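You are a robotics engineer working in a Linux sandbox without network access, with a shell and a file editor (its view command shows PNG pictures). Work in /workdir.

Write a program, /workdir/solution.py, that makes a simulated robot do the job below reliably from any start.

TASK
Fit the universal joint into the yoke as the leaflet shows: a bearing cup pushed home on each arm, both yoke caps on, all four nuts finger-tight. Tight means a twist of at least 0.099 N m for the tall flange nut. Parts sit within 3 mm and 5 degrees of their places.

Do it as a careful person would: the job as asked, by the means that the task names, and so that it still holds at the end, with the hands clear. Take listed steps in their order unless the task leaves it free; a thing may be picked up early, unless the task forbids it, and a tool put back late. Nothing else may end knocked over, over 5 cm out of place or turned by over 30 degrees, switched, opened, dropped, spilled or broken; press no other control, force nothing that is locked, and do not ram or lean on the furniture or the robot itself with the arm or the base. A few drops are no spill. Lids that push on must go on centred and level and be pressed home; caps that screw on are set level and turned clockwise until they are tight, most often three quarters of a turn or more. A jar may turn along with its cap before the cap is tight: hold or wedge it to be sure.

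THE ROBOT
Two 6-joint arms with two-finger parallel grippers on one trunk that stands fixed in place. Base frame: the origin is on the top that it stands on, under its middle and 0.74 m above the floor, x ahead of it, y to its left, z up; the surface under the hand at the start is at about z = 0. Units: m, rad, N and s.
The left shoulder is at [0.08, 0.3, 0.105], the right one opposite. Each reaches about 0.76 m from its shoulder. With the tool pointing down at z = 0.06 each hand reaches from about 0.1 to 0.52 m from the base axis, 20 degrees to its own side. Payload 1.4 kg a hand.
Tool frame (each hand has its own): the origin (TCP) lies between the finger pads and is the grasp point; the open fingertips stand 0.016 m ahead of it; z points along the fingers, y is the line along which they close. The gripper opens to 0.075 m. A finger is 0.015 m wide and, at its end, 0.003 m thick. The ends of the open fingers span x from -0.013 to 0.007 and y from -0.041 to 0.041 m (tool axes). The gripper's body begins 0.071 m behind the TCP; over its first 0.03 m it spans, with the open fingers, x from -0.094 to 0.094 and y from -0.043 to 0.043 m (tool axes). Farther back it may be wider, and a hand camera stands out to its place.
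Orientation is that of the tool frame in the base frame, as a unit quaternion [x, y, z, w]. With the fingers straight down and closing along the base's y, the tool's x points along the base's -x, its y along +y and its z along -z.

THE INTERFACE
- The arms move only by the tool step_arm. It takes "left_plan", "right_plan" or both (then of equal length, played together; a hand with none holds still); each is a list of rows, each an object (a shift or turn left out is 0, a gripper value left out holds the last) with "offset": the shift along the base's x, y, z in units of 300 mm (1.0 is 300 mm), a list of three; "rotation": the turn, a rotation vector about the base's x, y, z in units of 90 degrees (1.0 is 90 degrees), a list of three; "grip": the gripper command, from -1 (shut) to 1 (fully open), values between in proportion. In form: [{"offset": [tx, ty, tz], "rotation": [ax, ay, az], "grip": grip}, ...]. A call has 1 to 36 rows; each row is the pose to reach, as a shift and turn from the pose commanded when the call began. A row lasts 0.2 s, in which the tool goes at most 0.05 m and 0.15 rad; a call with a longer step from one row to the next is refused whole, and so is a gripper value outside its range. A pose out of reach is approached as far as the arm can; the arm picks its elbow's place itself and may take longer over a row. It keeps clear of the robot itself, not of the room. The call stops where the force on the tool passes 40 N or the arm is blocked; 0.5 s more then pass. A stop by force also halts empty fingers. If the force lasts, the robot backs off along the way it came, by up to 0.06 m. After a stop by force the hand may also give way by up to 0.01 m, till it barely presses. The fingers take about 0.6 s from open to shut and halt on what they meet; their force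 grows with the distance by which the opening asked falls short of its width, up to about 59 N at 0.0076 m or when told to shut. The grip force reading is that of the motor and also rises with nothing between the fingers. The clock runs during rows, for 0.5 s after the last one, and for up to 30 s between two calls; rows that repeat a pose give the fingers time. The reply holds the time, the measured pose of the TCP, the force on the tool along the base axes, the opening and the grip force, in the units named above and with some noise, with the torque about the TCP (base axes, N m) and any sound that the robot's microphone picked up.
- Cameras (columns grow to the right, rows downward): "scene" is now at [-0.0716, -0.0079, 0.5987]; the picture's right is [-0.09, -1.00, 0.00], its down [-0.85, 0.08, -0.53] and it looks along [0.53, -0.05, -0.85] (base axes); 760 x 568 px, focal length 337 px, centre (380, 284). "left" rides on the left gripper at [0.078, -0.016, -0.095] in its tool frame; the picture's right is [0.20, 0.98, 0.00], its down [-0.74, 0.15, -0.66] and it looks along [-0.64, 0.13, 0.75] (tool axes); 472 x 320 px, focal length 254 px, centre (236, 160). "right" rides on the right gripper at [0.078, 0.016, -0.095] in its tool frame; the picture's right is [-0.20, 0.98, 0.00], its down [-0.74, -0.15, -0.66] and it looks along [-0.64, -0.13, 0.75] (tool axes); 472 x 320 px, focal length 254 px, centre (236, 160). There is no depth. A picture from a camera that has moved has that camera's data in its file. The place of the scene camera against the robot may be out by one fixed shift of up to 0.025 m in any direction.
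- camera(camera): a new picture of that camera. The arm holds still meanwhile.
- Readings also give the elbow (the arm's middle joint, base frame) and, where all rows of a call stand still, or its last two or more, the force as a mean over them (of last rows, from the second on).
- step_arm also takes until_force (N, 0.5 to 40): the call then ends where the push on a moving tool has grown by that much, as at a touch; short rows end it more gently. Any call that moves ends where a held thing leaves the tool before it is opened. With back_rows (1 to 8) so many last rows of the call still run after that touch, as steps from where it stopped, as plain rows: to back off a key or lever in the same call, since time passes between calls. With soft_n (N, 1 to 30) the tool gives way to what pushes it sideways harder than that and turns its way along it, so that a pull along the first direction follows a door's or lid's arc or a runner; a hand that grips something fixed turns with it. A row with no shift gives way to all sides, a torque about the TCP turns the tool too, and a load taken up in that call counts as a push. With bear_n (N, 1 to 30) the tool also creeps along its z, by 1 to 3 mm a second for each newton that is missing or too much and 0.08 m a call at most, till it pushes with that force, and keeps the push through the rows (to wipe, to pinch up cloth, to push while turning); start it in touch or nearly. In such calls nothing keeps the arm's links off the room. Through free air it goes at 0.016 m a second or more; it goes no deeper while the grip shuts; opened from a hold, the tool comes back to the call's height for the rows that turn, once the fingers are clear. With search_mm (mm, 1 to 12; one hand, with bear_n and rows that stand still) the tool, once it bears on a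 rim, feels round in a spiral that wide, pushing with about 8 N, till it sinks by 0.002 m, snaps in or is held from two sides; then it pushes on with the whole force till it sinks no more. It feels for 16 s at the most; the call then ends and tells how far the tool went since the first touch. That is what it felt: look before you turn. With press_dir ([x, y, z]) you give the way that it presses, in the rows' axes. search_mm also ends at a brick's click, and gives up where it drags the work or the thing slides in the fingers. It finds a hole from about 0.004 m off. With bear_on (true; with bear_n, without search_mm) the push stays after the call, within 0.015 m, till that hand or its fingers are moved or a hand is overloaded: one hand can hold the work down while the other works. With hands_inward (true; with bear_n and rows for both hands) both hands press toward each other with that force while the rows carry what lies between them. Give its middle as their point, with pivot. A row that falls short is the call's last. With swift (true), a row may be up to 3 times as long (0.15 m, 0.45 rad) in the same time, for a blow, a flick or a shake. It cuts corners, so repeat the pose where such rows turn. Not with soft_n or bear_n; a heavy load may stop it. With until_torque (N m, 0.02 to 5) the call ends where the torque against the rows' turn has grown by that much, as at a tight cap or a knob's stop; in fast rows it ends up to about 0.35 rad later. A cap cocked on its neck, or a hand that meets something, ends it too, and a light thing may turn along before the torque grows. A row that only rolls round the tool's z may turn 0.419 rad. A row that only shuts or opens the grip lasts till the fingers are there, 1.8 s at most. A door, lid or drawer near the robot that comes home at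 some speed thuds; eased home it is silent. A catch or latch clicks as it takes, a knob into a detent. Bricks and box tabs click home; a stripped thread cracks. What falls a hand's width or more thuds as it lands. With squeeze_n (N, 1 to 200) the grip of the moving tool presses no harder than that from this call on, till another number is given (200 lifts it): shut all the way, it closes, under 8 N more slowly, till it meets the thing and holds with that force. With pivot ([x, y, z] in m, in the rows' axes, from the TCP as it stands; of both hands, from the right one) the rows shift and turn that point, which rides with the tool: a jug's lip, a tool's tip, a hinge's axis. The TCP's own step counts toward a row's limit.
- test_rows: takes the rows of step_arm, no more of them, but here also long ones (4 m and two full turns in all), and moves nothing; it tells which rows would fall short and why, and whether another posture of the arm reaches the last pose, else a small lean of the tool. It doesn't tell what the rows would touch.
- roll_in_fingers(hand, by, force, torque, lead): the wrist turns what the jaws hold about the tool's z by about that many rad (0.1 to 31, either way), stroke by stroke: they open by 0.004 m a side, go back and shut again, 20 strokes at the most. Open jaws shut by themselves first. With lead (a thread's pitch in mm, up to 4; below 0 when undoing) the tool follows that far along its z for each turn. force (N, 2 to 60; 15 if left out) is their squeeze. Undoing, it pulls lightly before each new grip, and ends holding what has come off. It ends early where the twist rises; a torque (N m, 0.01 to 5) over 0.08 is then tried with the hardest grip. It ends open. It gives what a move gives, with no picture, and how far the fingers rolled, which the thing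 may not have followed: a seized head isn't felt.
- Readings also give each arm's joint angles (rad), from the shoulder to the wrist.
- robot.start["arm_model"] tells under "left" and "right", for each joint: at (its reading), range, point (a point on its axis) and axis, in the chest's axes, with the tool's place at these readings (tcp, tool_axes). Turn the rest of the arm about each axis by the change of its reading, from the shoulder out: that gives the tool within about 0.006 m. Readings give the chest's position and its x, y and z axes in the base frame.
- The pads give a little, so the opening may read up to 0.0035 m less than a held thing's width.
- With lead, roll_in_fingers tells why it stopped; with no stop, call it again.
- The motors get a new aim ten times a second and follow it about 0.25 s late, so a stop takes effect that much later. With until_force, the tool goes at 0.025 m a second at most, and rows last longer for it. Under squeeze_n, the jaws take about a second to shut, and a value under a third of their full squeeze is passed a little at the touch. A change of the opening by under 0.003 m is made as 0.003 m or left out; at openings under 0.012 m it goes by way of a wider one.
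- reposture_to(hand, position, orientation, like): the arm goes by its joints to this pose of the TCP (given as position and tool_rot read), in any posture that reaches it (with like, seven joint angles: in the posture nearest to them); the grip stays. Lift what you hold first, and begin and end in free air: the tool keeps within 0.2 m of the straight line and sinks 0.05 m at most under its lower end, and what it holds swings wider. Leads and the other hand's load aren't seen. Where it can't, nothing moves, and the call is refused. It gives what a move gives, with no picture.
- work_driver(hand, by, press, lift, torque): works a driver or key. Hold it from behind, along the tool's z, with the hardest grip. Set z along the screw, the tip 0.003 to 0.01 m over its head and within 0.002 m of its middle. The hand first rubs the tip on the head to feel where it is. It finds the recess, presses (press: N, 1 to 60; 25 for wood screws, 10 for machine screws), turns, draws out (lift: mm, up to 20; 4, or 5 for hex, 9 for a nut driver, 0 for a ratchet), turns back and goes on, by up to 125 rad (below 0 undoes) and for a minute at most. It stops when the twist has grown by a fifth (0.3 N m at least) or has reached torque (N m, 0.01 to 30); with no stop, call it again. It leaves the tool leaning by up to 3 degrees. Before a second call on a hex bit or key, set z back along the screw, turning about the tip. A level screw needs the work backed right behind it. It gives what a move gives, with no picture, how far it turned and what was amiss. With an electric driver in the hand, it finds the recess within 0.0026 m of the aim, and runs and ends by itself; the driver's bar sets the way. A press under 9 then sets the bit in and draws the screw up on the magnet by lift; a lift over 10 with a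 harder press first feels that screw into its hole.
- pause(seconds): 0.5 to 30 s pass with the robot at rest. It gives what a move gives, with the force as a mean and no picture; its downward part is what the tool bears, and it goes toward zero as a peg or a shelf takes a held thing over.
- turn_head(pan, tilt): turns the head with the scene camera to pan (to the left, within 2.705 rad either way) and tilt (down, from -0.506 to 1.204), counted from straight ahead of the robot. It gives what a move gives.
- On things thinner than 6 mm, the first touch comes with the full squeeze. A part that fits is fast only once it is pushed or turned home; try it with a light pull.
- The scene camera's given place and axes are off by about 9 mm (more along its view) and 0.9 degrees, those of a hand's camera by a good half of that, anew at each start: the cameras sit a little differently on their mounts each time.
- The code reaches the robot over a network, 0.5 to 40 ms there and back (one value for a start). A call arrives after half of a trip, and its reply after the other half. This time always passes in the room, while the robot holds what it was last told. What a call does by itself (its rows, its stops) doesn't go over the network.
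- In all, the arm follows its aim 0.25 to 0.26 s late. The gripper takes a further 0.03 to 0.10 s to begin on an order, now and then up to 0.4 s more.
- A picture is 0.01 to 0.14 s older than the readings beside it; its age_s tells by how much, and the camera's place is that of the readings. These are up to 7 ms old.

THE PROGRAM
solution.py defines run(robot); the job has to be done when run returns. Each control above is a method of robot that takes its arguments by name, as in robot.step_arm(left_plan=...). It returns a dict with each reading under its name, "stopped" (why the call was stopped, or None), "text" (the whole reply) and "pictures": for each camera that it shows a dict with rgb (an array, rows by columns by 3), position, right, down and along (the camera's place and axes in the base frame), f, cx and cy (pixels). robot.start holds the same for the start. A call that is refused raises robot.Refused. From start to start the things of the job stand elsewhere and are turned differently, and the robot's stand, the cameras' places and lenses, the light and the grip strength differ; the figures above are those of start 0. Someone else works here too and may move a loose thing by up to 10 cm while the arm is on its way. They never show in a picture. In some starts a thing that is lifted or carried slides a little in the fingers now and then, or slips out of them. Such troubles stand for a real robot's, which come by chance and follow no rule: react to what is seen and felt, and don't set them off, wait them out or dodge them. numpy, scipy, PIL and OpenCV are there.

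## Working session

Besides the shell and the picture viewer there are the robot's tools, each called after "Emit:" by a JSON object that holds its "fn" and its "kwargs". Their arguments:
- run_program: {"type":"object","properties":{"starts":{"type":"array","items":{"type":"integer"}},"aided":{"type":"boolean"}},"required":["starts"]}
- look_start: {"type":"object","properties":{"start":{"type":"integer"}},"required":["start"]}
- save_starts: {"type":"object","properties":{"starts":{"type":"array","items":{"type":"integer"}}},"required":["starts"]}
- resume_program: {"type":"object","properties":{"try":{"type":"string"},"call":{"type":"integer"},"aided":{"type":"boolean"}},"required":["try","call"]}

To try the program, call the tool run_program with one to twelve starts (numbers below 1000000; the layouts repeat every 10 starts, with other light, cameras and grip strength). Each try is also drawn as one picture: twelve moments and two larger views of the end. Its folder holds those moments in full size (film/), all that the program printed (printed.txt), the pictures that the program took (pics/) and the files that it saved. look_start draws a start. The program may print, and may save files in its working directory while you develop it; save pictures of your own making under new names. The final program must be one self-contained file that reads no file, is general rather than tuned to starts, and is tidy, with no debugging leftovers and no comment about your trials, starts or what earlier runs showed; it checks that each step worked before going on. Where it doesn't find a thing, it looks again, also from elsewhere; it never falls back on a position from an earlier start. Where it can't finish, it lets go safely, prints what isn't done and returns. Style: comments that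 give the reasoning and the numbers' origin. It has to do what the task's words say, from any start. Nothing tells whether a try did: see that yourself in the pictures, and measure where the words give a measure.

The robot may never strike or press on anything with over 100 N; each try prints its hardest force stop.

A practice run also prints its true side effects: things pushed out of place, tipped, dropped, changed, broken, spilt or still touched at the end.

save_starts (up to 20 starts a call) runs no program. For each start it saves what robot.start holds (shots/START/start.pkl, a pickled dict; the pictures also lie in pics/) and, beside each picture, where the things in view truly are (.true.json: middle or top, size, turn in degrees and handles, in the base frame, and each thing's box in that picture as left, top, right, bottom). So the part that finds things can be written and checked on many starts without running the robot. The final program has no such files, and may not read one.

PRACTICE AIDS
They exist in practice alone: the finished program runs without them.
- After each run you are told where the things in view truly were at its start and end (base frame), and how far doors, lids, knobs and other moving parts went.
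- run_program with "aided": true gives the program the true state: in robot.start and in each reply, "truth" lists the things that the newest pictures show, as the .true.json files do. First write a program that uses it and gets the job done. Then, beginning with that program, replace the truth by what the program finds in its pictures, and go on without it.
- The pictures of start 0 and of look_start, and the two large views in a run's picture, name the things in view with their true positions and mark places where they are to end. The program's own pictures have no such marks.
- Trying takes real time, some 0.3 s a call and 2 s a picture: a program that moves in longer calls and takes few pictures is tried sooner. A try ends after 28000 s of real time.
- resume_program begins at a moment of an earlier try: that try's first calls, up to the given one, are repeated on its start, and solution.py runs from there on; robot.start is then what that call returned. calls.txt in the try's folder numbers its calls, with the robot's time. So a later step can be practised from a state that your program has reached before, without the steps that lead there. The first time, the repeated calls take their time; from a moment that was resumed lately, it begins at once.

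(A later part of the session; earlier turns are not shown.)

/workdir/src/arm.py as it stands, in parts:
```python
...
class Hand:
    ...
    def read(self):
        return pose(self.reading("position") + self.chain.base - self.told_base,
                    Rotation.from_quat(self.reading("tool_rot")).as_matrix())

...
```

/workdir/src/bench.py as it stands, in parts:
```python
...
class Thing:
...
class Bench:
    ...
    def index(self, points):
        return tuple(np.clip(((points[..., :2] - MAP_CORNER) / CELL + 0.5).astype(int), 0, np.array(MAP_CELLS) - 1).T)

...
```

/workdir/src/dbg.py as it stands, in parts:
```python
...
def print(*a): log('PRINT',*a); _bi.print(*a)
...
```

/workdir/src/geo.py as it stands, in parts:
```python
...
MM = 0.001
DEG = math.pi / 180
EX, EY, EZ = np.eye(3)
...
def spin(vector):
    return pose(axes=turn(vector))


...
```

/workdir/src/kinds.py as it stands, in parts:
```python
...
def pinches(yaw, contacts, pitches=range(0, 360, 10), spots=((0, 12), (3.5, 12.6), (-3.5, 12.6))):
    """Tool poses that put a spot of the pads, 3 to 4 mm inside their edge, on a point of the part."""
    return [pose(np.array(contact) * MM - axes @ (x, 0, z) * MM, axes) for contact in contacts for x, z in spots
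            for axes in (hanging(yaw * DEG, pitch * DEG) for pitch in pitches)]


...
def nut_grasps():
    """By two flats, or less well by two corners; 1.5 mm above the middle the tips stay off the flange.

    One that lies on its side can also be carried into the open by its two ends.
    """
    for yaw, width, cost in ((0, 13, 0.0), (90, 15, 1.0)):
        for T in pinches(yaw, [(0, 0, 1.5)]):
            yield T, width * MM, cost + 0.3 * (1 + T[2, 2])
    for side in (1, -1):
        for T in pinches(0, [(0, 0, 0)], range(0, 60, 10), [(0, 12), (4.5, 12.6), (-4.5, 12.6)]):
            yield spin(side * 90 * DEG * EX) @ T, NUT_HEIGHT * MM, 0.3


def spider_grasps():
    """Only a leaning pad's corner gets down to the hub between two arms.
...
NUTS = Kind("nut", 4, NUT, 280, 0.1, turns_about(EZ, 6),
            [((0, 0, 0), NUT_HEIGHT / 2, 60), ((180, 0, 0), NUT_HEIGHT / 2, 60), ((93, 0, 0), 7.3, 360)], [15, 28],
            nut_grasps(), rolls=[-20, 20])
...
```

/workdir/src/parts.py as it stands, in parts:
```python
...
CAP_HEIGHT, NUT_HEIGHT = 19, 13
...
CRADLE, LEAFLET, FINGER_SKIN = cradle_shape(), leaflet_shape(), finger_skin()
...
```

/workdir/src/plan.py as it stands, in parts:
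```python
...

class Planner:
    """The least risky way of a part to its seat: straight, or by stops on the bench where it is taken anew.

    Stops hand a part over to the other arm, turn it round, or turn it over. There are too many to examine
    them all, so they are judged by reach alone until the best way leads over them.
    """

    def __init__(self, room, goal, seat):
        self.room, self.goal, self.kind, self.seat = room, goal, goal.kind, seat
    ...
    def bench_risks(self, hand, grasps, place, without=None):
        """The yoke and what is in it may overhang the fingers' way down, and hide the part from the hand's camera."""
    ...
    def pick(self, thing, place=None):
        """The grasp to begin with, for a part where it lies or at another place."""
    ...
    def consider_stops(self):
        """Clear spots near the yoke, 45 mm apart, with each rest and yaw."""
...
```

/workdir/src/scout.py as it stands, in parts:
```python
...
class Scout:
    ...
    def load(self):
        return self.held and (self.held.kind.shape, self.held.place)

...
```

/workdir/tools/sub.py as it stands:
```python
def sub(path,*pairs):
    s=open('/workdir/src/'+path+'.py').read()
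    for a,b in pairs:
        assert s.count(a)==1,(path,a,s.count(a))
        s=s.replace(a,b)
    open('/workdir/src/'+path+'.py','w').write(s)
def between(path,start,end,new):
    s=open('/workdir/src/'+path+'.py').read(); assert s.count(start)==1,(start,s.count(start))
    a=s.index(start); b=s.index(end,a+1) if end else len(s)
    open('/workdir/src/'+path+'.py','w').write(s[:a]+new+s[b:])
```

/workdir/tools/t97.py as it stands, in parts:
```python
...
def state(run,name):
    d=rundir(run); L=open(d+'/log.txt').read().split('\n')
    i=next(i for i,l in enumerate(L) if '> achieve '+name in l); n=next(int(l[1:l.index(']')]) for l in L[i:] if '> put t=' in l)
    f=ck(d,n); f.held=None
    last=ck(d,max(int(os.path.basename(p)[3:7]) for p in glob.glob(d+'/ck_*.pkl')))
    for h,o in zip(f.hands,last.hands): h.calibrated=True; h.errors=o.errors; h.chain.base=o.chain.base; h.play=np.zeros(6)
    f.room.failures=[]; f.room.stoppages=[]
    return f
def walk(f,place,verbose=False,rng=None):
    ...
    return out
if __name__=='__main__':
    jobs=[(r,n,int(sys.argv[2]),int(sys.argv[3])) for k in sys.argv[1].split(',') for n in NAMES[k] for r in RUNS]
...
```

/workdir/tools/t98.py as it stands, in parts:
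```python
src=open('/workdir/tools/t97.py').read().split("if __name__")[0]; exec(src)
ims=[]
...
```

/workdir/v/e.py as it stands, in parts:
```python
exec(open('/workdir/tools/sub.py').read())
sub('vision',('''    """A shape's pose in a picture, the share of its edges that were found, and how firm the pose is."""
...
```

```bash
cd /workdir && export OMP_NUM_THREADS=1 && sed -n 112,130p src/parts.py && cat > tools/t99.py <<'EOF'
src=open('/workdir/tools/t97.py').read().split("if __name__")[0]; exec(src)
res=pickle.load(open('/workdir/v/walk_nut.pkl','rb'))
bad=[r for r in res if not r[5]]
print([ (round(r[3][2,2],1),r[4]) for r in res])
r=bad[1]; f=state(r[0],r[1]); th=Thing(NUTS,r[3])
P=Planner(f.room,f.goal,f.seat); f.bench.loose.append(th)
risks=np.array([P.bench_risks(h,NUTS.grasps,th.place,th) for h in f.hands]); P.consider_stops()
print(np.isfinite(risks).sum(),np.isfinite(P.ahead).sum(1),np.isfinite(P.direct).sum(1),np.isfinite(risks.min(2)+P.ahead).sum())
for k in range(len(NUTS.grasps.poses)):
    if np.isfinite(risks[:,k]).any(): print(k,NUTS.grasps.widths[k],p6(NUTS.grasps.poses[k]),risks[:,k].min(1),P.ahead[:,k])
c=P.pick(th); print(c.cost,len(P.examined))
old=open('/workdir/old/src049/plan.py').read(); exec(old[old.index('class Planner'):].replace('class Planner','class Old'))
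O=Old(f.room,f.goal,f.seat); print('old',O.pick(th).cost)
EOF
time python3 tools/t99.py
```

```text
def nut_shape():
    """The origin lies at half height; the flange is at -z and two flats face along y."""
    s, h = Shape(), NUT_HEIGHT / 2
    corners = [7.45 * np.array([math.cos(k * 60 * DEG), math.sin(k * 60 * DEG), 0]) for k in range(7)]
    s.rod(-h * EZ, (1 - h) * EZ, 8.2)
    s.solid([corner + z * EZ for corner in corners for z in (1 - h, h)])
    s.ring(h * EZ, EZ, 4, 20)
    s.ring(-h * EZ, EZ, 4, 20)
    s.ring((0.7 - h) * EZ, EZ, 8.2, 28)
    for a, b in zip(corners, corners[1:]):
        s.line(a + h * EZ, b + h * EZ, 4)
        s.line(a + (2.2 - h) * EZ, b + (2.2 - h) * EZ, 4, 0.7)
        s.line(a + (2.2 - h) * EZ, a + h * EZ, 4, 0.8)
        s.paint("grey", [(a + b) / 2 + z * EZ for z in (-1, 3)])
    for z in (-h, h):
        s.paint("grey", circle(z * EZ, EZ, 5.4, 12))
        s.paint("dull", circle(z * EZ, EZ, 1.8, 8))
    return s
[(np.float64(-1.0), 'xxxxxx'), (np.float64(-1.0), 'xxxxxx'), (np.float64(-0.1), 'rR'), (np.float64(-0.1), 'srR'), (np.float64(-0.1), 'lR'), (np.float64(-0.1), 'R'), (np.float64(-0.1), 'rL'), (np.float64(-1.0), 'xxxxxx'), (np.float64(-0.1), 'rL'), (np.float64(-1.0), 'xxxxxx'), (np.float64(-0.1), 'rR'), (np.float64(-0.1), 'R'), (np.float64(-1.0), 'xxxxxx'), (np.float64(-0.1), 'R'), (np.float64(-0.1), 'rL'), (np.float64(-0.1), 'rL'), (np.float64(1.0), 'R'), (np.float64(1.0), 'R'), (np.float64(-0.1), 'rL'), (np.float64(-0.1), 'rL'), (np.float64(-1.0), 'xxxxxx'), (np.float64(-0.1), 'lL'), (np.float64(-0.1), 'lR'), (np.float64(-0.1), 'rL'), (np.float64(-0.1), 'rL'), (np.float64(-1.0), 'xxxxxx'), (np.float64(-0.1), 'rR'), (np.float64(-0.1), 'lL'), (np.float64(-1.0), 'xxxxxx'), (np.float64(-0.1), 'R'), (np.float64(-0.1), 'rL'), (np.float64(-0.1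), 'lL'), (np.float64(-0.1), 'rL'), (np.float64(-0.1), 'rL'), (np.float64(1.0), 'R'), (np.float64(-0.1), 'lL'), (np.float64(-0.1), 'L'), (np.float64(1.0), 'R'), (np.float64(-1.0), 'xxxxxx'), (np.float64(-0.1), 'lL'), (np.float64(-1.0), 'xxxxxx'), (np.float64(-0.1), 'rR'), (np.float64(-1.0), 'xxxxxx'), (np.float64(-1.0), 'xxxxxx'), (np.float64(-0.1), 'rR'), (np.float64(-0.1), 'slL'), (np.float64(-0.1), 'rR'), (np.float64(-0.1), 'slL'), (np.float64(1.0), 'R'), (np.float64(-0.1), 'R')]
42 [163 160] [78 44] 0
18 0.013000000000000001 [-0.0 0.0 -10.5 0.0 0.0 0.0] [1.6098943 1.60536  ] [inf inf]
54 0.013000000000000001 [-3.5 0.0 -11.1 0.0 0.0 0.0] [1.1507088 1.157073 ] [inf inf]
55 0.013000000000000001 [-1.3 0.0 -11.5 0.0 -10.0 0.0] [1.5246015 1.5204211] [inf inf]
89 0.013000000000000001 [1.3 0.0 -11.5 0.0 10.0 0.0] [1.5437486 1.6100075] [inf inf]
90 0.013000000000000001 [3.5 0.0 -11.1 0.0 0.0 0.0] [1.1501727 1.154636 ] [inf inf]
126 0.015 [-0.0 -0.0 -10.5 -0.0 0.0 90.0] [2.1103942 2.1125014] [inf inf]
162 0.015 [-0.0 -3.5 -11.1 -0.0 0.0 90.0] [1.6622734 1.6474628] [inf inf]
163 0.015 [-0.0 -1.3 -11.5 7.9 -7.9 89.8] [2.0227818 2.02151  ] [inf inf]
197 0.015 [0.0 1.3 -11.5 -7.9 7.9 89.8] [2.1241856 2.1959596] [inf inf]
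198 0.015 [0.0 3.5 -11.1 -0.0 0.0 90.0] [1.6569657 1.6579915] [inf inf]
inf 0
old inf
real	0m2.053s
user	0m1.856s
sys	0m0.180s
```

```bash
cd /workdir && export OMP_NUM_THREADS=1 && cat src/arm.py | sed -n 1,330p
```

```text
# ---------------------------------------------------------------- arms

MOVING = [0, 1, 3, 4, 5, 6]     # the third of the seven joints listed is a dummy
UPRIGHT = np.array([0, 0, 0, 0, math.pi / 2, 0])    # the joints' readings with the arm straight up
LIMIT_BERTH = 0.05              # rad kept from a joint's end: the arm's aim lies about that far off
SPRINGS = np.array([350, 350, 350, 11, 13, 8.0])    # N m a joint gives per rad that it lags
OPENING = 0.075


class Trouble(Exception):
    """A step did not go as planned."""


class NoRoom(Trouble):
    """A step was not begun, since no pose for it keeps clear of all things."""


class DeadEnd(Exception):
    """Trying again would not help."""


def chained(points, axes, angles):
    """How each link of a chain moves when its joints turn by these angles."""
    cross, angles = np.cross(np.eye(3), axes[:, None]), np.asarray(angles)[..., None, None]
    turns = np.eye(3) + np.sin(angles) * cross + (1 - np.cos(angles)) * (cross @ cross)
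    moves = np.zeros(turns.shape[:-2] + (4, 4))
    moves[..., :3, :3], moves[..., 3, 3] = turns, 1
    moves[..., :3, 3] = points - (turns @ points[..., None])[..., 0]
    for k in range(1, len(axes)):
        moves[..., k, :, :] = moves[..., k - 1, :, :] @ moves[..., k, :, :]
    return moves


class Chain:
    """An arm's geometry, from the robot's own description. All methods take many postures at once.

    Angles count from the upright arm. That lies in one plane, and its last two axes meet in the wrist.
    """

    AXES = np.array([EZ, EY, EY, EY, EX, EZ])

    def __init__(self, model, chest):
        points, axes = np.array(model["point"])[MOVING] + chest, unit(np.array(model["axis"])[MOVING])
        moves = chained(points, axes, UPRIGHT - np.array(model["at"])[MOVING])
        self.signs = np.sign(((moves[:, :3, :3] @ axes[..., None])[..., 0] * self.AXES).sum(1))
        self.limits = np.sort(self.angles(np.array(model["range"]).T), axis=0)
        self.limits[0, 2] = 0.35        # at 0.24 rad the arm is straight, and small moves take the elbow far
        self.base = points[0] * [1, 1, 0]
        self.points = (np.array([carry(*pair) for pair in zip(moves, points)]) - self.base) * [1, 0, 1]
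        self.points[4:] = self.points[5, 0], 0, self.points[4, 2]
        self.tip = pose((carry(moves[5], np.add(model["tcp"], chest)) - self.base) * [1, 0, 1])

    def angles(self, readings):
        return (np.asarray(readings)[..., MOVING] - UPRIGHT) * self.signs

    def hinges(self, joints):
        """A point of each joint's axis, the axes, and the tool's pose."""
        moves = chained(self.points, self.AXES, joints)
        moves[..., :3, 3] += self.base
        turns = moves[..., :3, :3]
        return ((turns @ self.points[..., None])[..., 0] + moves[..., :3, 3], (turns @ self.AXES[..., None])[..., 0],
                moves[..., 5, :, :] @ self.tip)

    def tool(self, joints):
        return self.hinges(joints)[2]

    def planar(self):
        """Shoulder, upper arm, forearm and wrist link as complex numbers z + ix: a pitch multiplies them."""
        flat = self.points[1:5, 2] + 1j * self.points[1:5, 0]
        return flat[0], np.diff(flat)

    def levers(self, joints):
        """The moment of a unit weight at the wrist about each joint."""
        outward = (self.planar()[1] * np.exp(1j * np.cumsum(joints[..., 1:4], axis=-1))).imag
        levers = np.zeros(joints.shape)
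        levers[..., 1:4] = np.cumsum(outward[..., ::-1], axis=-1)[..., ::-1]
        return levers

    def solve(self, places):
        """Joints for these tool poses, with the elbow up; NaN where the arm is too short."""
        places = np.asarray(places)
        axes = places[..., :3, :3]
        wrist = places[..., :3, 3] + axes @ (self.points[5] - self.tip[:3, 3]) - self.base
        bearing = np.arctan2(wrist[..., 1], wrist[..., 0])
        cos, sin = np.cos(bearing), np.sin(bearing)
        normal = cos[..., None] * axes[..., 1, :] - sin[..., None] * axes[..., 0, :]    # the plane's, in tool axes
        pitch = np.arctan2(cos * axes[..., 0, 2] + sin * axes[..., 1, 2], axes[..., 2, 2])
        root, (upper, fore, last) = self.planar()
        span = wrist[..., 2] + 1j * np.hypot(wrist[..., 0], wrist[..., 1]) - root - last * np.exp(1j * pitch)
        with np.errstate(invalid="ignore"):
            elbow = np.arccos((abs(span) ** 2 - abs(upper) ** 2 - abs(fore) ** 2) / (2 * abs(upper * fore)))
            elbow -= np.angle(fore / upper)
            shoulder = np.angle(span / (upper + fore * np.exp(1j * elbow)))
            return np.stack([bearing, shoulder, elbow, wrap(pitch - shoulder - elbow),
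                             -np.arcsin(normal[..., 2]), np.arctan2(normal[..., 0], normal[..., 1])], -1)


class Link:
    """The robot, and its newest readings."""

    def __init__(self, robot):
        self.robot, self.now = robot, dict(robot.start)

    def do(self, control, **arguments):
        try:
            reply = getattr(self.robot, control)(**arguments)
        except self.robot.Refused as refusal:
            raise Trouble(f"{control} was refused: {refusal}") from None
        self.now.update(reply)
        return reply


class Hand:
    """One arm with its gripper and camera. Poses in and out are true ones, not the motors' readings."""

    def __init__(self, link, side):
        self.link, self.side = link, side
        self.chain = Chain(link.now["arm_model"][side], np.array(link.now["chest position"]))
        self.told_base = self.chain.base
        self.errors = np.zeros(12)      # each joint's offset, and its sag for each metre of lever
        self.play = np.zeros(6)         # what the last sighting showed beyond that, in the joints
        self.calibrated = False
        self.bench_tint = None
        self.grip, self.aim = 1.0, self.motors
        self.home = self.motors         # where it waits; at the start it stands clear of everything
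        picture = Picture(link.now["pictures"][side])
        self.told_mount = inverse(self.read) @ picture.told
        self.mount, self.mount_share = self.told_mount, 0.6
        self.find_fingers(picture)

    def reading(self, name):
        return self.link.now[f"{self.side}_{name}"]

    @property
    def width(self):
        return self.reading("grip_width")

    @property
    def read(self):
        return pose(self.reading("position") + self.chain.base - self.told_base,
                    Rotation.from_quat(self.reading("tool_rot")).as_matrix())

    @property
    def motors(self):
        """The tool's pose is read more finely than the joints, so the joints are reckoned from it."""
        rough, fine = self.chain.angles(self.reading("joint angles")), self.chain.solve(self.read)
        return fine if np.abs(fine - rough).max() < 0.05 else rough

    def bend(self, joints, errors=None):
        errors = self.errors if errors is None else errors
        return errors[:6] + errors[6:12] * self.chain.levers(joints)

    def from_motors(self, motors):
        return motors + self.bend(motors) + self.play

    def to_motors(self, joints):
        return joints - self.play - self.bend(joints - self.errors[:6])

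    @property
    def joints(self):
        return self.from_motors(self.motors)

    @property
    def place(self):
        return self.chain.tool(self.joints)

    def margin(self, joints):
        """How far the motors stay from their limits; far below 0 where there is no posture."""
        with np.errstate(invalid="ignore"):
            motors = self.to_motors(joints)
        room = np.minimum(motors - self.chain.limits[0], self.chain.limits[1] - motors).min(-1)
        return np.nan_to_num(room, nan=-9.0)

    # ---- seeing

    def fingers(self):
        return [(FINGERS[side], pose(side * self.width / 2 * EY)) for side in (1, -1)]

    def find_fingers(self, picture):
        """The fingers are in every picture: where they show tells how the camera truly sits."""
        picture = picture.seen_from(self.told_mount)
        starts = [pose(self.told_mount[:3, 2] * depth * MM) for depth in range(-12, 13, 4)]
        for _, start in picture.search(self.fingers(), starts, 26, level=False)[:4]:
            match = picture.fit(self.fingers(), start, np.eye(4), belief(4, 0.3), reaches=(6, 4, 3, 2, 2))
            if match.share > self.mount_share:
                self.mount, self.mount_share = inverse(match.place) @ self.told_mount, match.share

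    def look(self, mend_mount=False):
        picture = Picture(self.link.do("camera", camera=self.side)["pictures"][self.side], self.bench_tint)
        if mend_mount:
            self.find_fingers(picture)
        self.bench_tint = picture.bench_tint
        picture.motors, picture.tool = self.motors, self.place
        picture.camera = picture.tool @ self.mount
        picture.in_front = [(shape, inverse(self.mount) @ T) for shape, T in self.fingers()]
        return picture

    def calibrate(self, target, sightings, known=None):
        """Fit the joints' errors and the base's place to sightings of a known pose.

        Each sighting is (motors, that pose in the camera's frame). Gives how far each is then off.
        A hand that is known already tells where the trunk stands.
        """
        motors, seen = (np.array(column) for column in zip(*sightings))
        self.chain.base = self.told_base + (known.chain.base - known.told_base if known else 0)
        # Offsets of a few degrees, sag of about one, a camera known to a millimetre, and the
        # scene camera's error, which all places on the bench have in common.
        spreads = np.r_[np.full(12, 3 * DEG), np.full(3, 0.7 * MM), np.full(3, 0.3 * DEG), np.full(2, 0.003 if known else 0.015)]

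        def misses(scaled):
            x = scaled * spreads
            places = self.chain.tool(motors + self.bend(motors, x)) @ nudged(self.mount, x[12:18]) @ seen
            shifts = places[:, :3, 3] + np.r_[x[18:], 0] - target[:3, 3]
            turns = turn_vector(places[:, :3, :3] @ target[:3, :3].T)
            return np.r_[shifts.ravel() / (0.6 * MM), turns.ravel() / (0.3 * DEG), scaled]

        fitted = least_squares(misses, np.zeros(20), loss="soft_l1", f_scale=2)
        x = fitted.x * spreads
        self.errors, self.play, self.chain.base = x[:12], np.zeros(6), self.chain.base + np.r_[x[18:], 0]
        return np.linalg.norm(fitted.fun[:3 * len(motors)].reshape(-1, 3), axis=1) * 0.6 * MM

    def correct(self, picture, true, seen):
        """A fixed thing at its true pose showed as if at another: the hand is off by the difference."""
        shift = true @ inverse(seen)
        picture.tool, picture.camera = shift @ picture.tool, shift @ picture.camera
        joints = self.chain.solve(picture.tool)
        if np.isfinite(joints).all():
            self.play = joints - picture.motors - self.bend(picture.motors)

    # ---- its own room

    def body(self, width):
        """The gripper, the wrist and the camera as balls in the tool's frame: x, y, z, radius."""
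        camera, stalk = self.mount[:3, 3] - 0.009 * self.mount[:3, 2], np.array([-0.014, 0, -0.125])
        groups = [(grid((-82, -44, -4), (-31, 0, 31), [-70]) * MM, 14),
                  (grid([-90], (-38, 0, 38), [-59]) * MM, 6.5),
                  (grid((-62, -30, -2), np.array([-1, 1]) * (width / 2 / MM + 14), [-60]) * MM, 13),
                  (grid([-44], [0], (-100, -135, -170, -205)) * MM, 36),
                  (np.linspace(stalk, camera, 4)[1:3], 11), ([camera], 20)]
        return np.vstack([np.c_[points, np.full(len(points), radius * MM)] for points, radius in groups])

    def balls(self, joints, width=OPENING):
        """For each posture the centres of the hand's balls, then 7 of the forearm, then 4 of the upper arm; and radii.

        The forearm runs 60 mm beside the elbow, and the housing of the wrist's motor stands out by 110 mm.
        """
        points, axes, tools = self.chain.hinges(np.reshape(joints, (-1, 6)))
        body, (_, shoulder, elbow, end, wrist, _) = self.body(width), points.swapaxes(0, 1)
        corner = elbow + 0.17 * (end - elbow) - 0.2 * np.cross(axes[:, 2], end - elbow)
        links = [*(wrist - out * axes[:, 4] for out in (0.04, 0.083)), *np.linspace(corner, end, 5), *np.linspace(shoulder, elbow, 6)[2:]]
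        return (np.concatenate([carry_each(tools, body[:, :3]), np.stack(links, 1)], 1),
                np.r_[body[:, 3], 0.032, 0.032, np.full(9, 0.043)])

    # ---- moving

    def aimed(self, pressing=True):
        return self.from_motors(self.aim) if pressing else self.joints

    def run(self, path, width=None, pressing=False, **options):
        """Send rows through these postures; gives why the move ended early, or None.

        Rows count from the arm's own aim, which lies a little off where it stands. In free air that
        lag is kept, so each move takes out the miss of the one before. While pressing it must not
        add up, so then the rows count from the posture that was last aimed at.
        """
        if width is not None:
            self.grip = float(np.clip(2 * width / OPENING - 1, -1, 1))
        stations = [self.aim if pressing else self.motors]
        for motors in self.to_motors(np.array(path)):       # a row may go 0.05 m and 0.15 rad at most
            step = gap(*self.chain.tool([stations[-1], motors]))
            turning = max(size(step[3:]), np.abs(motors - stations[-1])[[0, 5]].sum())
            count = 1 + int(max(size(step[:3]) / 0.044, turning / (0.4 if options.get("swift") else 0.14)))
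            stations += list(np.linspace(stations[-1], motors, count + 1)[1:])
        for first in range(0, len(stations) - 1, 36):
            here, *places = self.chain.tool(stations[first:first + 37])
            rows = [{"offset": (step[:3] / 0.3).tolist(), "rotation": (step[3:] / (math.pi / 2)).tolist(),
                     "grip": self.grip} for step in (gap(here, there).round(7) for there in places)]
            reply = self.link.do("step_arm", **{self.side + "_plan": rows}, **options)
            ending = reply["stopped"] or ("out of reach" if "out of reach" in reply["text"] else None)
            if ending:
                self.aim = self.motors
                return ending
        self.aim = stations[-1]
        return None

    def glide(self, *places, pace=0.012, rest=2, pressing=False, **options):
        """Go on straight lines through the poses, so far in a row, and rest for some rows."""
        poses, last = [], self.chain.tool(self.aimed(pressing))
        for place in places:
            step = gap(last, place)
            count = max(1, math.ceil(size(step[:3]) / pace), math.ceil(size(step[3:]) / 0.135))
            poses += [nudged(last, step * (k + 1) / count) for k in range(count)]
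            last = place
        path = self.chain.solve(poses)
        if self.margin(path).min() < -0.02:
            raise Trouble("a straight move is out of reach")
        return self.run(list(path) + [path[-1]] * rest, pressing=pressing, **options)

    def roll(self, place):
        """Roll to a pose near by, the way round that the last joint allows, with the TCP on a straight line."""
        ends = np.array([self.joints, self.chain.solve(place)])
        tools = self.chain.tool(np.linspace(*ends, 2 + int(np.abs(ends[1] - ends[0])[[0, 5]].sum() / 0.33)))
        tools[:, :3, 3] = np.linspace(*tools[[0, -1], :3, 3], len(tools))
        return self.run([*self.chain.solve(tools[1:]), ends[1], ends[1]], swift=True)

    def open_to(self, width, **options):
        return self.run([self.aimed()], width, pressing=True, **options)

    def press(self, place, force, sway=np.zeros((2, 3)), pressing=True):
        """Go to a pose and press with the fingertips: aim beyond it by what each joint's spring needs for its share.

        On the way the hand goes round an ellipse with the two half-axes of sway, which swells and dies away.
        """
        joints = self.chain.solve(place)
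        if self.margin(joints) < -0.02:
            return "out of reach"
        points, axes, _ = self.chain.hinges(joints)
        aim = joints + np.cross(axes, carry(place, FINGER_SKIN[0] * EZ) - points) @ force / SPRINGS
        shares = np.linspace(0, 1, 21 if sway.any() else 6)[1:, None]
        offsets = np.c_[np.sin(5 * math.pi * shares), np.cos(5 * math.pi * shares)] @ sway * np.clip(5 * (1 - shares), 0, 1)
        swaying = np.nan_to_num(self.chain.solve([pose(offset) @ place for offset in offsets]) - joints)
        start = self.aimed(pressing)
        return self.run(list(start + np.minimum(1.3 * shares, 1) * (aim - start) + swaying) + [aim], pressing=pressing)
```

```bash
cd /workdir && grep -H -A14 "pick nut\[[-0-9. ]* [-0-9.]* \(7\.[0-9]\|11\.[0-9]\) " runs/04[3-8]*/log.txt | grep -E "pick nut|open_to 0 |PRINT" | cut -c1-230 | head -40; grep -h "PRINT" runs/04[4-8]*/log.txt | sed 's/^\[[0-9]*\] //; s/Working on [a-z ]*: //' | sort | uniq -c | sort -rn | head -30
```

```text
runs/044_start31/log.txt:[586]    pick nut[308.8 -129.9 7.6 86.1 41.4 39.3] truth [1 1 -1] y49.0 t96 -> Choice(6.5 right w=0.015 short=None grasp[0.0 12.6 5.0 69.3 69.3 -69.3])
runs/044_start31/log.txt:[611]    pick nut[75.6 -136.9 7.3 30.8 113.3 107.5] truth [0 -0 -0] y148.0 t93 -> Choice(2.0 left w=0.015 short=None grasp[0.0 11.9 6.9 97.5 -97.5 45.5])
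runs/044_start31/log.txt-[616] PRINT Working on the first nut: the nut is no longer where it was.
runs/044_start31/log.txt:[1014]    pick nut[74.9 -137.6 7.8 23.8 112.9 102.3] truth [1 1 -1] y148.0 t93 -> Choice(3.3 left w=0.015 short=None grasp[0.0 12.7 4.8 90.7 -90.7 52.4])
runs/044_start31/log.txt:[1020]    pick nut[73.8 -139.9 7.8 23.4 113.1 102.5] truth [2 3 -1] y148.0 t93 -> Choice(3.5 right w=0.015 short=None grasp[0.0 12.7 4.8 90.7 90.7 -52.4])
runs/047_start50/log.txt:[836]    pick nut[145.2 -150.3 7.9 78.0 -52.0 -21.0] truth [2 1 -1] y134.0 t90 -> Choice(inf right w=0.013000000000000001 short=None grasp[0.0 0.0 13.5 0.0 180.0 0.0])
runs/047_start50/log.txt-[839] PRINT Working on the fourth nut: there is no way to take the nut.
runs/047_start50/log.txt:[839]    pick nut[144.9 -150.6 7.9 78.8 -50.5 -19.4] truth [2 1 -1] y134.0 t90 -> Choice(inf right w=0.013000000000000001 short=None grasp[0.0 0.0 13.5 0.0 180.0 0.0])
runs/047_start50/log.txt-[841] PRINT Working on the fourth nut: there is no way to take the nut.
runs/047_start50/log.txt:[841]    pick nut[145.8 -150.9 7.9 78.7 -50.8 -19.7] truth [1 1 -1] y134.0 t90 -> Choice(inf right w=0.013000000000000001 short=None grasp[0.0 0.0 13.5 0.0 180.0 0.0])
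runs/047_start50/log.txt-[844] PRINT Working on the fourth nut: there is no way to take the nut.
runs/047_start50/log.txt:[922]    pick nut[145.4 -150.5 7.9 76.9 -53.8 -23.0] truth [2 1 -1] y134.0 t90 -> Choice(inf right w=0.013000000000000001 short=None grasp[0.0 0.0 13.5 0.0 180.0 0.0])
runs/047_start50/log.txt-[924] PRINT Working on the fourth nut: there is no way to take the nut.
runs/047_start50/log.txt:[924]    pick nut[147.7 -151.3 7.9 95.1 -14.4 -43.7] truth [-1 2 -1] y134.0 t90 -> Choice(inf right w=0.013000000000000001 short=None grasp[0.0 0.0 13.5 0.0 180.0 0.0])
runs/047_start50/log.txt:[936]    pick nut[109.0 -115.2 7.6 88.5 -33.4 -31.7] truth [2 0 -1] y-40.0 t93 -> Choice(6.4 right w=0.015 short=None grasp[0.0 13.0 2.5 83.7 -83.7 58.6])
runs/047_start50/log.txt:[953]    pick nut[411.8 -231.6 7.3 30.6 -113.5 -107.7] truth [4 3 -0] y-150.0 t94 -> Choice(2.0 left w=0.015 short=None grasp[0.0 11.9 6.9 97.5 -97.5 45.5])
runs/047_start50/log.txt:[958]    pick nut[419.0 -231.0 7.3 36.6 -109.0 -103.5] truth [-3 2 -0] y-150.0 t94 -> Choice(2.1 right w=0.015 short=None grasp[0.0 11.9 6.9 97.5 -97.5 45.5])
runs/047_start50/log.txt:[963]    pick nut[413.2 -237.8 7.3 39.0 -107.1 -101.7] truth [3 9 -0] y-150.0 t94 -> Choice(2.1 right w=0.015 short=None grasp[0.0 11.9 6.9 97.5 -97.5 45.5])
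runs/047_start51/log.txt:[452]    pick nut[283.1 -173.6 7.9 81.6 45.3 13.9] truth [2 -0 -1] y37.0 t93 -> Choice(16.5 right w=0.013000000000000001 short=None grasp[-6.3 10.9 5.0 46.7 80.9 -46.7])
runs/047_start51/log.txt:[859]    pick nut[283.1 -173.6 7.9 81.3 45.9 14.5] truth [2 0 -1] y37.0 t93 -> Choice(inf right w=0.013000000000000001 short=None grasp[0.0 0.0 13.5 0.0 180.0 0.0])
runs/047_start51/log.txt:[870]    pick nut[316.0 -139.1 7.9 76.4 54.7 24.0] truth [2 0 -1] y52.0 t94 -> Choice(16.3 right w=0.013000000000000001 short=None grasp[-6.3 10.9 5.0 46.7 80.9 -46.7])
runs/047_start51/log.txt-[873] PRINT Working on the fourth nut: the nut is no longer where it was.
runs/047_start51/log.txt:[876]    pick nut[317.1 -136.9 7.6 86.3 40.9 38.9] truth [1 -2 -1] y52.0 t94 -> Choice(7.1 right w=0.015 short=None grasp[0.0 11.8 7.1 76.6 76.6 -64.3])
runs/047_start51/log.txt:[887]    pick nut[289.9 -168.4 7.6 90.6 24.6 23.3] truth [2 -0 -1] y-147.0 t93 -> Choice(inf right w=0.013000000000000001 short=None grasp[0.0 0.0 13.5 0.0 180.0 0.0])
runs/047_start51/log.txt-[889] PRINT Working on the fourth nut: there is no way to take the nut.
runs/047_start51/log.txt:[889]    pick nut[291.8 -167.7 7.6 90.5 24.9 23.7] truth [0 -1 -1] y-147.0 t93 -> Choice(4.6 right w=0.015 short=None grasp[0.0 12.7 4.8 90.7 90.7 -52.4])
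runs/048_start60/log.txt:[440]    pick nut[94.3 -146.7 7.9 79.7 -48.9 -17.8] truth [2 -2 -1] y138.0 t90 -> Choice(inf right w=0.013000000000000001 short=None grasp[0.0 0.0 13.5 0.0 180.0 0.0])
runs/048_start60/log.txt-[442] PRINT Working on the first nut: there is no way to take the nut.
runs/048_start60/log.txt:[442]    pick nut[94.2 -147.0 7.9 79.8 -48.8 -17.6] truth [2 -2 -1] y138.0 t90 -> Choice(inf right w=0.013000000000000001 short=None grasp[0.0 0.0 13.5 0.0 180.0 0.0])
runs/048_start60/log.txt:[452]    pick nut[101.4 -98.2 7.9 87.7 -30.8 1.0] truth [1 -4 -1] y161.0 t90 -> Choice(inf right w=0.013000000000000001 short=None grasp[0.0 0.0 13.5 0.0 180.0 0.0])
runs/048_start60/log.txt:[748]    pick nut[62.0 -65.6 7.9 82.5 -43.5 -12.0] truth [2 -7 -1] y145.0 t90 -> Choice(7.4 left w=0.013000000000000001 short=None grasp[6.3 10.9 5.0 90.7 52.4 -90.7])
runs/048_start61/log.txt:[1007]    pick nut[272.5 -190.9 7.6 89.4 30.2 28.6] truth [2 -0 -1] y37.0 t93 -> Choice(4.5 right w=0.015 short=None grasp[0.0 12.7 4.8 90.7 90.7 -52.4])
runs/048_start70/log.txt:[343]    pick nut[145.6 -138.8 7.9 78.3 -51.4 -20.4] truth [2 0 -1] y134.0 t90 -> Choice(inf right w=0.013000000000000001 short=None grasp[0.0 0.0 13.5 0.0 180.0 0.0])
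runs/048_start70/log.txt-[345] PRINT Working on the first nut: there is no way to take the nut.
runs/048_start70/log.txt:[345]    pick nut[145.4 -138.5 7.9 77.6 -52.6 -21.7] truth [2 -0 -1] y134.0 t90 -> Choice(inf right w=0.013000000000000001 short=None grasp[0.0 0.0 13.5 0.0 180.0 0.0])
runs/048_start70/log.txt:[615]    pick nut[105.5 -98.4 7.6 35.3 110.0 104.4] truth [4 -4 -1] y-39.0 t93 -> Choice(6.5 right w=0.015 short=None grasp[0.0 12.6 -2.0 69.3 69.3 -69.3])
runs/048_start70/log.txt-[618] PRINT Working on the third nut: the nut is no longer where it was.
runs/048_start70/log.txt:[622]    pick nut[102.5 -101.3 7.6 89.2 -30.9 -29.4] truth [7 -1 -1] y-39.0 t93 -> Choice(6.8 left w=0.015 short=None grasp[0.0 13.0 0.5 54.3 54.3 -77.6])
runs/048_start70/log.txt:[638]    pick nut[102.5 -101.3 7.6 89.2 -30.9 -29.4] truth [7 -1 -1] y-39.0 t93 -> Choice(6.4 left w=0.015 short=None grasp[0.0 13.0 0.5 54.3 54.3 -77.6])
runs/048_start70/log.txt:[785]    pick nut[108.6 -98.1 7.6 88.8 -32.5 -30.9] truth [1 -5 -1] y-39.0 t93 -> Choice(6.3 right w=0.015 short=None grasp[0.0 12.6 5.0 69.3 -69.3 69.3])
     29 PRINT The joint is fitted and the nuts are tight.
     18 PRINT there is no way to take the cup.
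     16 PRINT there is no way to put the nut anywhere.
      9 PRINT there is no way to take the nut.
      7 PRINT the nut is no longer where it was.
      6 PRINT Clearing up: there is no way to put the nut anywhere.
      5 PRINT the cup of the first saddle does not go in.
      4 PRINT the fingers did not close on the cup as they should.
      3 PRINT the hand met something.
      3 PRINT the cup has slipped out of the fingers.
      3 PRINT the cap has slipped out of the fingers.
      2 PRINT there is no way to take the cap.
      2 PRINT the spider is no longer where it was.
      2 PRINT the first cap does not go in.
      2 PRINT out of reach.
      2 PRINT Stopped: enough.
      2 PRINT Not done: the first cap, the second cap, the first nut, the second nut, the third nut, the fourth nut.
      2 PRINT Not done: the cup of the second free arm, the first cap, the second cap, the first nut, the second nut, the third nut, the fourth nut.
      1 PRINT the right hand gets no clear sight of the yoke.
      1 PRINT the first nut jams before it is down.
      1 PRINT the cup of the second saddle does not go in.
      1 PRINT the cup does not lie as it seemed to.
      1 PRINT the cup did not come down as it should.
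      1 PRINT the cap is no longer where it was.
      1 PRINT the cap does not lie as it seemed to.
      1 PRINT stopped in row 6 (right hand): the held thing left the tool; the commanded pose is now the measured one.
      1 PRINT stopped in row 10 (right hand): the held thing left the tool; the commanded pose is now the measured one.
      1 PRINT Stopped: the fourth nut takes too many steps.
      1 PRINT Stopped: the cup of the second free arm takes too many steps.
      1 PRINT Stopped: no cup is to be found.
```

```bash
cd /workdir && export OMP_NUM_THREADS=1 && python3 - <<'EOF'
exec(open('/workdir/tools/sub.py').read())
sub('kinds',('''    One that lies on its side can also be carried into the open by its two ends.
''','''    One that lies on its side can also be carried into the open by its two ends, and one on its head by the flange.
'''),('''            yield spin(side * 90 * DEG * EX) @ T, NUT_HEIGHT * MM, 0.3
''','''            yield spin(side * 90 * DEG * EX) @ T, NUT_HEIGHT * MM, 0.3
    for T in pinches(0, [(0, 0, -6)], (140, 150, 210, 220)):
        yield T, 16.4 * MM, 1.0
'''))
EOF
cat > tools/t99.py <<'EOF'
src=open('/workdir/tools/t97.py').read().split("if __name__")[0]; exec(src)
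res=pickle.load(open('/workdir/v/walk_nut.pkl','rb'))
bad=[r for r in res if not r[5]]
for r in bad[:6]:
    f=state(r[0],r[1]); t=time.process_time(); print(walk(f,r[3],True,np.random.default_rng(0)),time.process_time()-t)
EOF
time python3 tools/t99.py
```

```text
('xxxxxx', False) 37.297306043
('xxxxxx', False) 49.799515082
('xxxxxx', False) 62.26560611300002
('xxxxxx', False) 45.17357057000001
('xxxxxx', False) 60.41517045399999
('xxxxxx', False) 32.69384601300001
real	4m49.069s
user	4m48.304s
sys	0m0.235s
```

```bash
cd /workdir && export OMP_NUM_THREADS=1 && cat > tools/t99.py <<'EOF'
src=open('/workdir/tools/t97.py').read().split("if __name__")[0]; exec(src)
res=pickle.load(open('/workdir/v/walk_nut.pkl','rb'))
bad=[r for r in res if not r[5]]
r=bad[1]; f=state(r[0],r[1]); th=Thing(NUTS,r[3])
P=Planner(f.room,f.goal,f.seat); f.bench.loose.append(th)
t=time.process_time(); risks=np.array([P.bench_risks(h,NUTS.grasps,th.place,th) for h in f.hands]); P.consider_stops(); print(time.process_time()-t, P.table.shape)
n=len(NUTS.grasps.poses)
for k in range(n-12,n):
    print(k,p6(NUTS.grasps.poses[k]),risks[:,k].min(1),P.ahead[:,k],[P.table[:,t,-480:,k].min() for t in range(5)])
print(P.onward[:80].min(),P.onward[80:160].min(),P.onward[160:].min())
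print(fmt(FINGER_SKIN*1e3))
EOF
time python3 tools/t99.py
```

```text
0.5992370420000002 (2, 5, 640, 264)
252 [-7.7 0.0 -15.2 0.0 40.0 0.0] [1.1855924       inf] [inf inf] [np.float32(inf), np.float32(inf), np.float32(inf), np.float32(inf), np.float32(inf)]
253 [-6.0 0.0 -16.4 0.0 30.0 0.0] [0.8691745       inf] [inf inf] [np.float32(inf), np.float32(inf), np.float32(inf), np.float32(inf), np.float32(inf)]
254 [6.0 0.0 -16.4 0.0 -30.0 0.0] [0.7645447 0.7693176] [inf inf] [np.float32(inf), np.float32(inf), np.float32(inf), np.float32(inf), np.float32(inf)]
255 [7.7 0.0 -15.2 0.0 -40.0 0.0] [0.87197036 0.81016064] [inf inf] [np.float32(inf), np.float32(inf), np.float32(inf), np.float32(inf), np.float32(inf)]
256 [-10.8 0.0 -13.4 0.0 40.0 0.0] [inf inf] [inf inf] [np.float32(inf), np.float32(inf), np.float32(inf), np.float32(inf), np.float32(inf)]
257 [-9.3 0.0 -15.2 0.0 30.0 0.0] [0.9330307       inf] [inf inf] [np.float32(inf), np.float32(inf), np.float32(inf), np.float32(inf), np.float32(inf)]
258 [3.3 0.0 -18.7 0.0 -30.0 0.0] [0.7019442  0.70537657] [inf inf] [np.float32(inf), np.float32(inf), np.float32(inf), np.float32(inf), np.float32(inf)]
259 [5.4 0.0 -17.9 0.0 -40.0 0.0] [0.78362095 0.7226965 ] [inf inf] [np.float32(inf), np.float32(inf), np.float32(inf), np.float32(inf), np.float32(inf)]
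260 [-5.4 0.0 -17.9 0.0 40.0 0.0] [0.9527304       inf] [inf inf] [np.float32(inf), np.float32(inf), np.float32(inf), np.float32(inf), np.float32(inf)]
261 [-3.3 0.0 -18.7 0.0 30.0 0.0] [0.8065021       inf] [inf inf] [np.float32(inf), np.float32(inf), np.float32(inf), np.float32(inf), np.float32(inf)]
262 [9.3 0.0 -15.2 0.0 -30.0 0.0] [0.82624805 0.832206  ] [inf inf] [np.float32(inf), np.float32(inf), np.float32(inf), np.float32(inf), np.float32(inf)]
263 [10.8 0.0 -13.4 0.0 -40.0 0.0] [1.0136735 0.9499323] [inf inf] [np.float32(inf), np.float32(inf), np.float32(inf), np.float32(inf), np.float32(inf)]
3.8378520607948303 inf 5.02979302406311
[7.0 2.6 16.0 2.3 2.6 16.0 -2.3 2.6 16.0 -7.0 2.6 16.0 7.0 0.0 16.0 -7.0 0.0 16.0 7.0 3.8 12.0 2.2 3.8 12.0 -2.6 3.8 12.0 -7.5 3.8 12.0 7.0 0.0 12.0 -7.5 0.0 12.0 7.0 5.3 7.0 0.7 5.3 7.0 -5.7 5.3 7.0 -12.0 5.3 7.0 7.0 0.0 7.0 -12.0 0.0 7.0 7.0 7.1 1.0 0.9 7.1 1.0 -5.2 7.1 1.0 -11.3 7.1 1.0 -17.5 7.1 1.0 7.0 0.0 1.0 7.0 3.6 1.0 -17.5 0.0 1.0 -17.5 3.6 1.0 7.0 9.0 -5.0 1.0 9.0 -5.0 -5.0 9.0 -5.0 -10.9 9.0 -5.0 -16.9 9.0 -5.0 -22.9 9.0 -5.0 7.0 0.0 -5.0 7.0 4.5 -5.0 -22.9 0.0 -5.0 -22.9 4.5 -5.0 7.0 10.8 -11.0 1.1 10.8 -11.0 -4.8 10.8 -11.0 -10.7 10.8 -11.0 -16.6 10.8 -11.0 -22.5 10.8 -11.0 -28.4 10.8 -11.0 7.0 0.0 -11.0 7.0 5.4 -11.0 -28.4 0.0 -11.0 -28.4 5.4 -11.0 7.0 12.6 -17.0 0.2 12.6 -17.0 -6.6 12.6 -17.0 -13.4 12.6 -17.0 -20.2 12.6 -17.0 -27.0 12.6 -17.0 -33.8 12.6 -17.0 7.0 0.0 -17.0 7.0 6.3 -17.0 -33.8 0.0 -17.0 -33.8 6.3 -17.0 7.0 14.7 -24.0 0.3 14.7 -24.0 -6.5 14.7 -24.0 -13.2 14.7 -24.0 -20.0 14.7 -24.0 -26.7 14.7 -24.0 -33.4 14.7 -24.0 -40.2 14.7 -24.0 7.0 0.0 -24.0 7.0 4.9 -24.0 7.0 9.8 -24.0 -40.2 0.0 -24.0 -40.2 4.9 -24.0 -40.2 9.8 -24.0 7.0 17.1 -32.0 0.2 17.1 -32.0 -6.6 17.1 -32.0 -13.4 17.1 -32.0 -20.2 17.1 -32.0 -27.0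 17.1 -32.0 -33.8 17.1 -32.0 -40.6 17.1 -32.0 -47.5 17.1 -32.0 7.0 0.0 -32.0 7.0 5.7 -32.0 7.0 11.4 -32.0 -47.5 0.0 -32.0 -47.5 5.7 -32.0 -47.5 11.4 -32.0 7.0 19.6 -40.0 0.1 19.6 -40.0 -6.7 19.6 -40.0 -13.6 19.6 -40.0 -20.4 19.6 -40.0 -27.3 19.6 -40.0 -34.2 19.6 -40.0 -41.0 19.6 -40.0 -47.9 19.6 -40.0 -54.7 19.6 -40.0 7.0 0.0 -40.0 7.0 6.5 -40.0 7.0 13.0 -40.0 -54.7 0.0 -40.0 -54.7 6.5 -40.0 -54.7 13.0 -40.0 7.0 22.0 -48.0 0.1 22.0 -48.0 -6.8 22.0 -48.0 -13.7 22.0 -48.0 -20.6 22.0 -48.0 -27.5 22.0 -48.0 -34.4 22.0 -48.0 -41.3 22.0 -48.0 -48.2 22.0 -48.0 -55.1 22.0 -48.0 -62.0 22.0 -48.0 7.0 0.0 -48.0 7.0 5.5 -48.0 7.0 11.0 -48.0 7.0 16.5 -48.0 -62.0 0.0 -48.0 -62.0 5.5 -48.0 -62.0 11.0 -48.0 -62.0 16.5 -48.0]
real	0m1.662s
user	0m1.517s
sys	0m0.115s
```

```bash
cd /workdir && export OMP_NUM_THREADS=1 && sed -i 's/for T in pinches(0, \[(0, 0, -6)\], (140, 150, 210, 220)):/for T in pinches(90, [(0, 0, -6)], (140, 150, 210, 220)):/' src/kinds.py && timeout 60 python3 tools/t99.py | cut -c1-220 | head -14; cat > tools/t99b.py <<'EOF'
src=open('/workdir/tools/t97.py').read().split("if __name__")[0]; exec(src)
res=pickle.load(open('/workdir/v/walk_nut.pkl','rb'))
bad=[r for r in res if not r[5]]
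for r in bad[:4]:
    f=state(r[0],r[1]); t=time.process_time(); print(walk(f,r[3],True,np.random.default_rng(0)),time.process_time()-t,flush=True)
EOF
timeout 100 python3 tools/t99b.py
```

```text
0.6350262130000001 (2, 5, 640, 264)
252 [-0.0 -7.7 -15.2 -31.3 31.3 86.0] [inf inf] [7.62908745 7.65024173] [np.float32(inf), np.float32(2.5897908), np.float32(inf), np.float32(3.5073307), np.float32(inf)]
253 [-0.0 -6.0 -16.4 -23.5 23.5 87.8] [1.2326369       inf] [7.63391471 7.65059793] [np.float32(inf), np.float32(2.5851448), np.float32(inf), np.float32(3.4990435), np.float32(inf)]
254 [0.0 6.0 -16.4 23.5 -23.5 87.8] [0.77656543 0.76550126] [8.62305379 8.58862054] [np.float32(inf), np.float32(inf), np.float32(inf), np.float32(inf), np.float32(3.528166)]
255 [0.0 7.7 -15.2 31.3 -31.3 86.0] [0.79688     inf] [7.71578217 7.68140256] [np.float32(inf), np.float32(inf), np.float32(2.620082), np.float32(inf), np.float32(3.5288653)]
256 [-0.0 -10.8 -13.4 -31.3 31.3 86.0] [inf inf] [6.59277463 7.65015733] [np.float32(1.5518064), np.float32(2.5899692), np.float32(inf), np.float32(3.5078144), np.float32(inf)]
257 [-0.0 -9.3 -15.2 -23.5 23.5 87.8] [1.2430434       inf] [7.63376403 7.65049231] [np.float32(inf), np.float32(2.5846603), np.float32(inf), np.float32(3.4994993), np.float32(inf)]
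258 [0.0 3.3 -18.7 23.5 -23.5 87.8] [0.71400344 0.7028848 ] [8.62344623 8.58883917] [np.float32(inf), np.float32(inf), np.float32(inf), np.float32(inf), np.float32(3.5284257)]
259 [0.0 5.4 -17.9 31.3 -31.3 86.0] [0.7106259       inf] [8.60529423 8.5794909 ] [np.float32(inf), np.float32(inf), np.float32(inf), np.float32(inf), np.float32(3.5277476)]
260 [-0.0 -5.4 -17.9 -31.3 31.3 86.0] [inf inf] [8.55005121 8.56747162] [np.float32(inf), np.float32(inf), np.float32(inf), np.float32(3.5071027), np.float32(inf)]
261 [-0.0 -3.3 -18.7 -23.5 23.5 87.8] [1.2208918       inf] [8.53694844 8.5601753 ] [np.float32(inf), np.float32(inf), np.float32(inf), np.float32(3.4992776), np.float32(inf)]
262 [0.0 9.3 -15.2 23.5 -23.5 87.8] [0.83836114 0.82723814] [8.62339306 8.5890907 ] [np.float32(inf), np.float32(inf), np.float32(inf), np.float32(inf), np.float32(3.527838)]
263 [0.0 10.8 -13.4 31.3 -31.3 86.0] [0.935343      inf] [7.71612096 7.68189967] [np.float32(inf), np.float32(inf), np.float32(2.620378), np.float32(inf), np.float32(3.5298176)]
3.8378520607948303 11.701674222946167 5.02979302406311
   pick right 7.9 w0.016399999999999998 grasp[0.0 7.7 -15.2 31.3 31.3 -86.0] -> put 6.5 [160.0 116.0 7.3 34.4 128.5 93.3] None
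   pick left 2.2 w0.015 grasp[0.0 11.9 6.9 97.5 -97.5 45.5] -> put 0.5 [0.0 0.0 0.0 0.0 0.0 0.0] 0.0
('rL', True) 3.1329116129999997
   pick right 7.6 w0.016399999999999998 grasp[0.0 10.8 -13.4 31.3 -31.3 86.0] -> put 6.2 [244.0 -400.0 7.3 105.2 -28.2 -20.5] None
   pick right 2.3 w0.015 grasp[0.0 12.7 4.8 90.7 -90.7 52.4] -> put 0.5 [0.0 0.0 0.0 -0.0 -0.0 -120.0] 0.0
('rR', True) 4.327388091
   pick left 8.0 w0.016399999999999998 grasp[-0.0 -10.8 -13.4 -31.3 -31.3 -86.0] -> put 6.8 [220.0 20.0 7.3 -61.7 -106.9 77.7] None
   pick left 2.0 w0.015 grasp[0.0 12.7 4.8 90.7 90.7 -52.4] -> put 0.3 [0.0 0.0 0.0 0.0 0.0 60.0] 0.0
('lL', True) 3.63229881
   pick right 7.5 w0.016399999999999998 grasp[-9.3 5.4 -13.4 51.7 -13.9 142.1] -> put 6.0 [172.0 92.0 7.3 28.2 105.2 20.5] None
   pick left 2.1 w0.015 grasp[0.0 12.7 4.8 90.7 90.7 -52.4] -> put 0.3 [0.0 0.0 0.0 0.0 0.0 60.0] 0.0
('srL', True) 8.913965254999999
```

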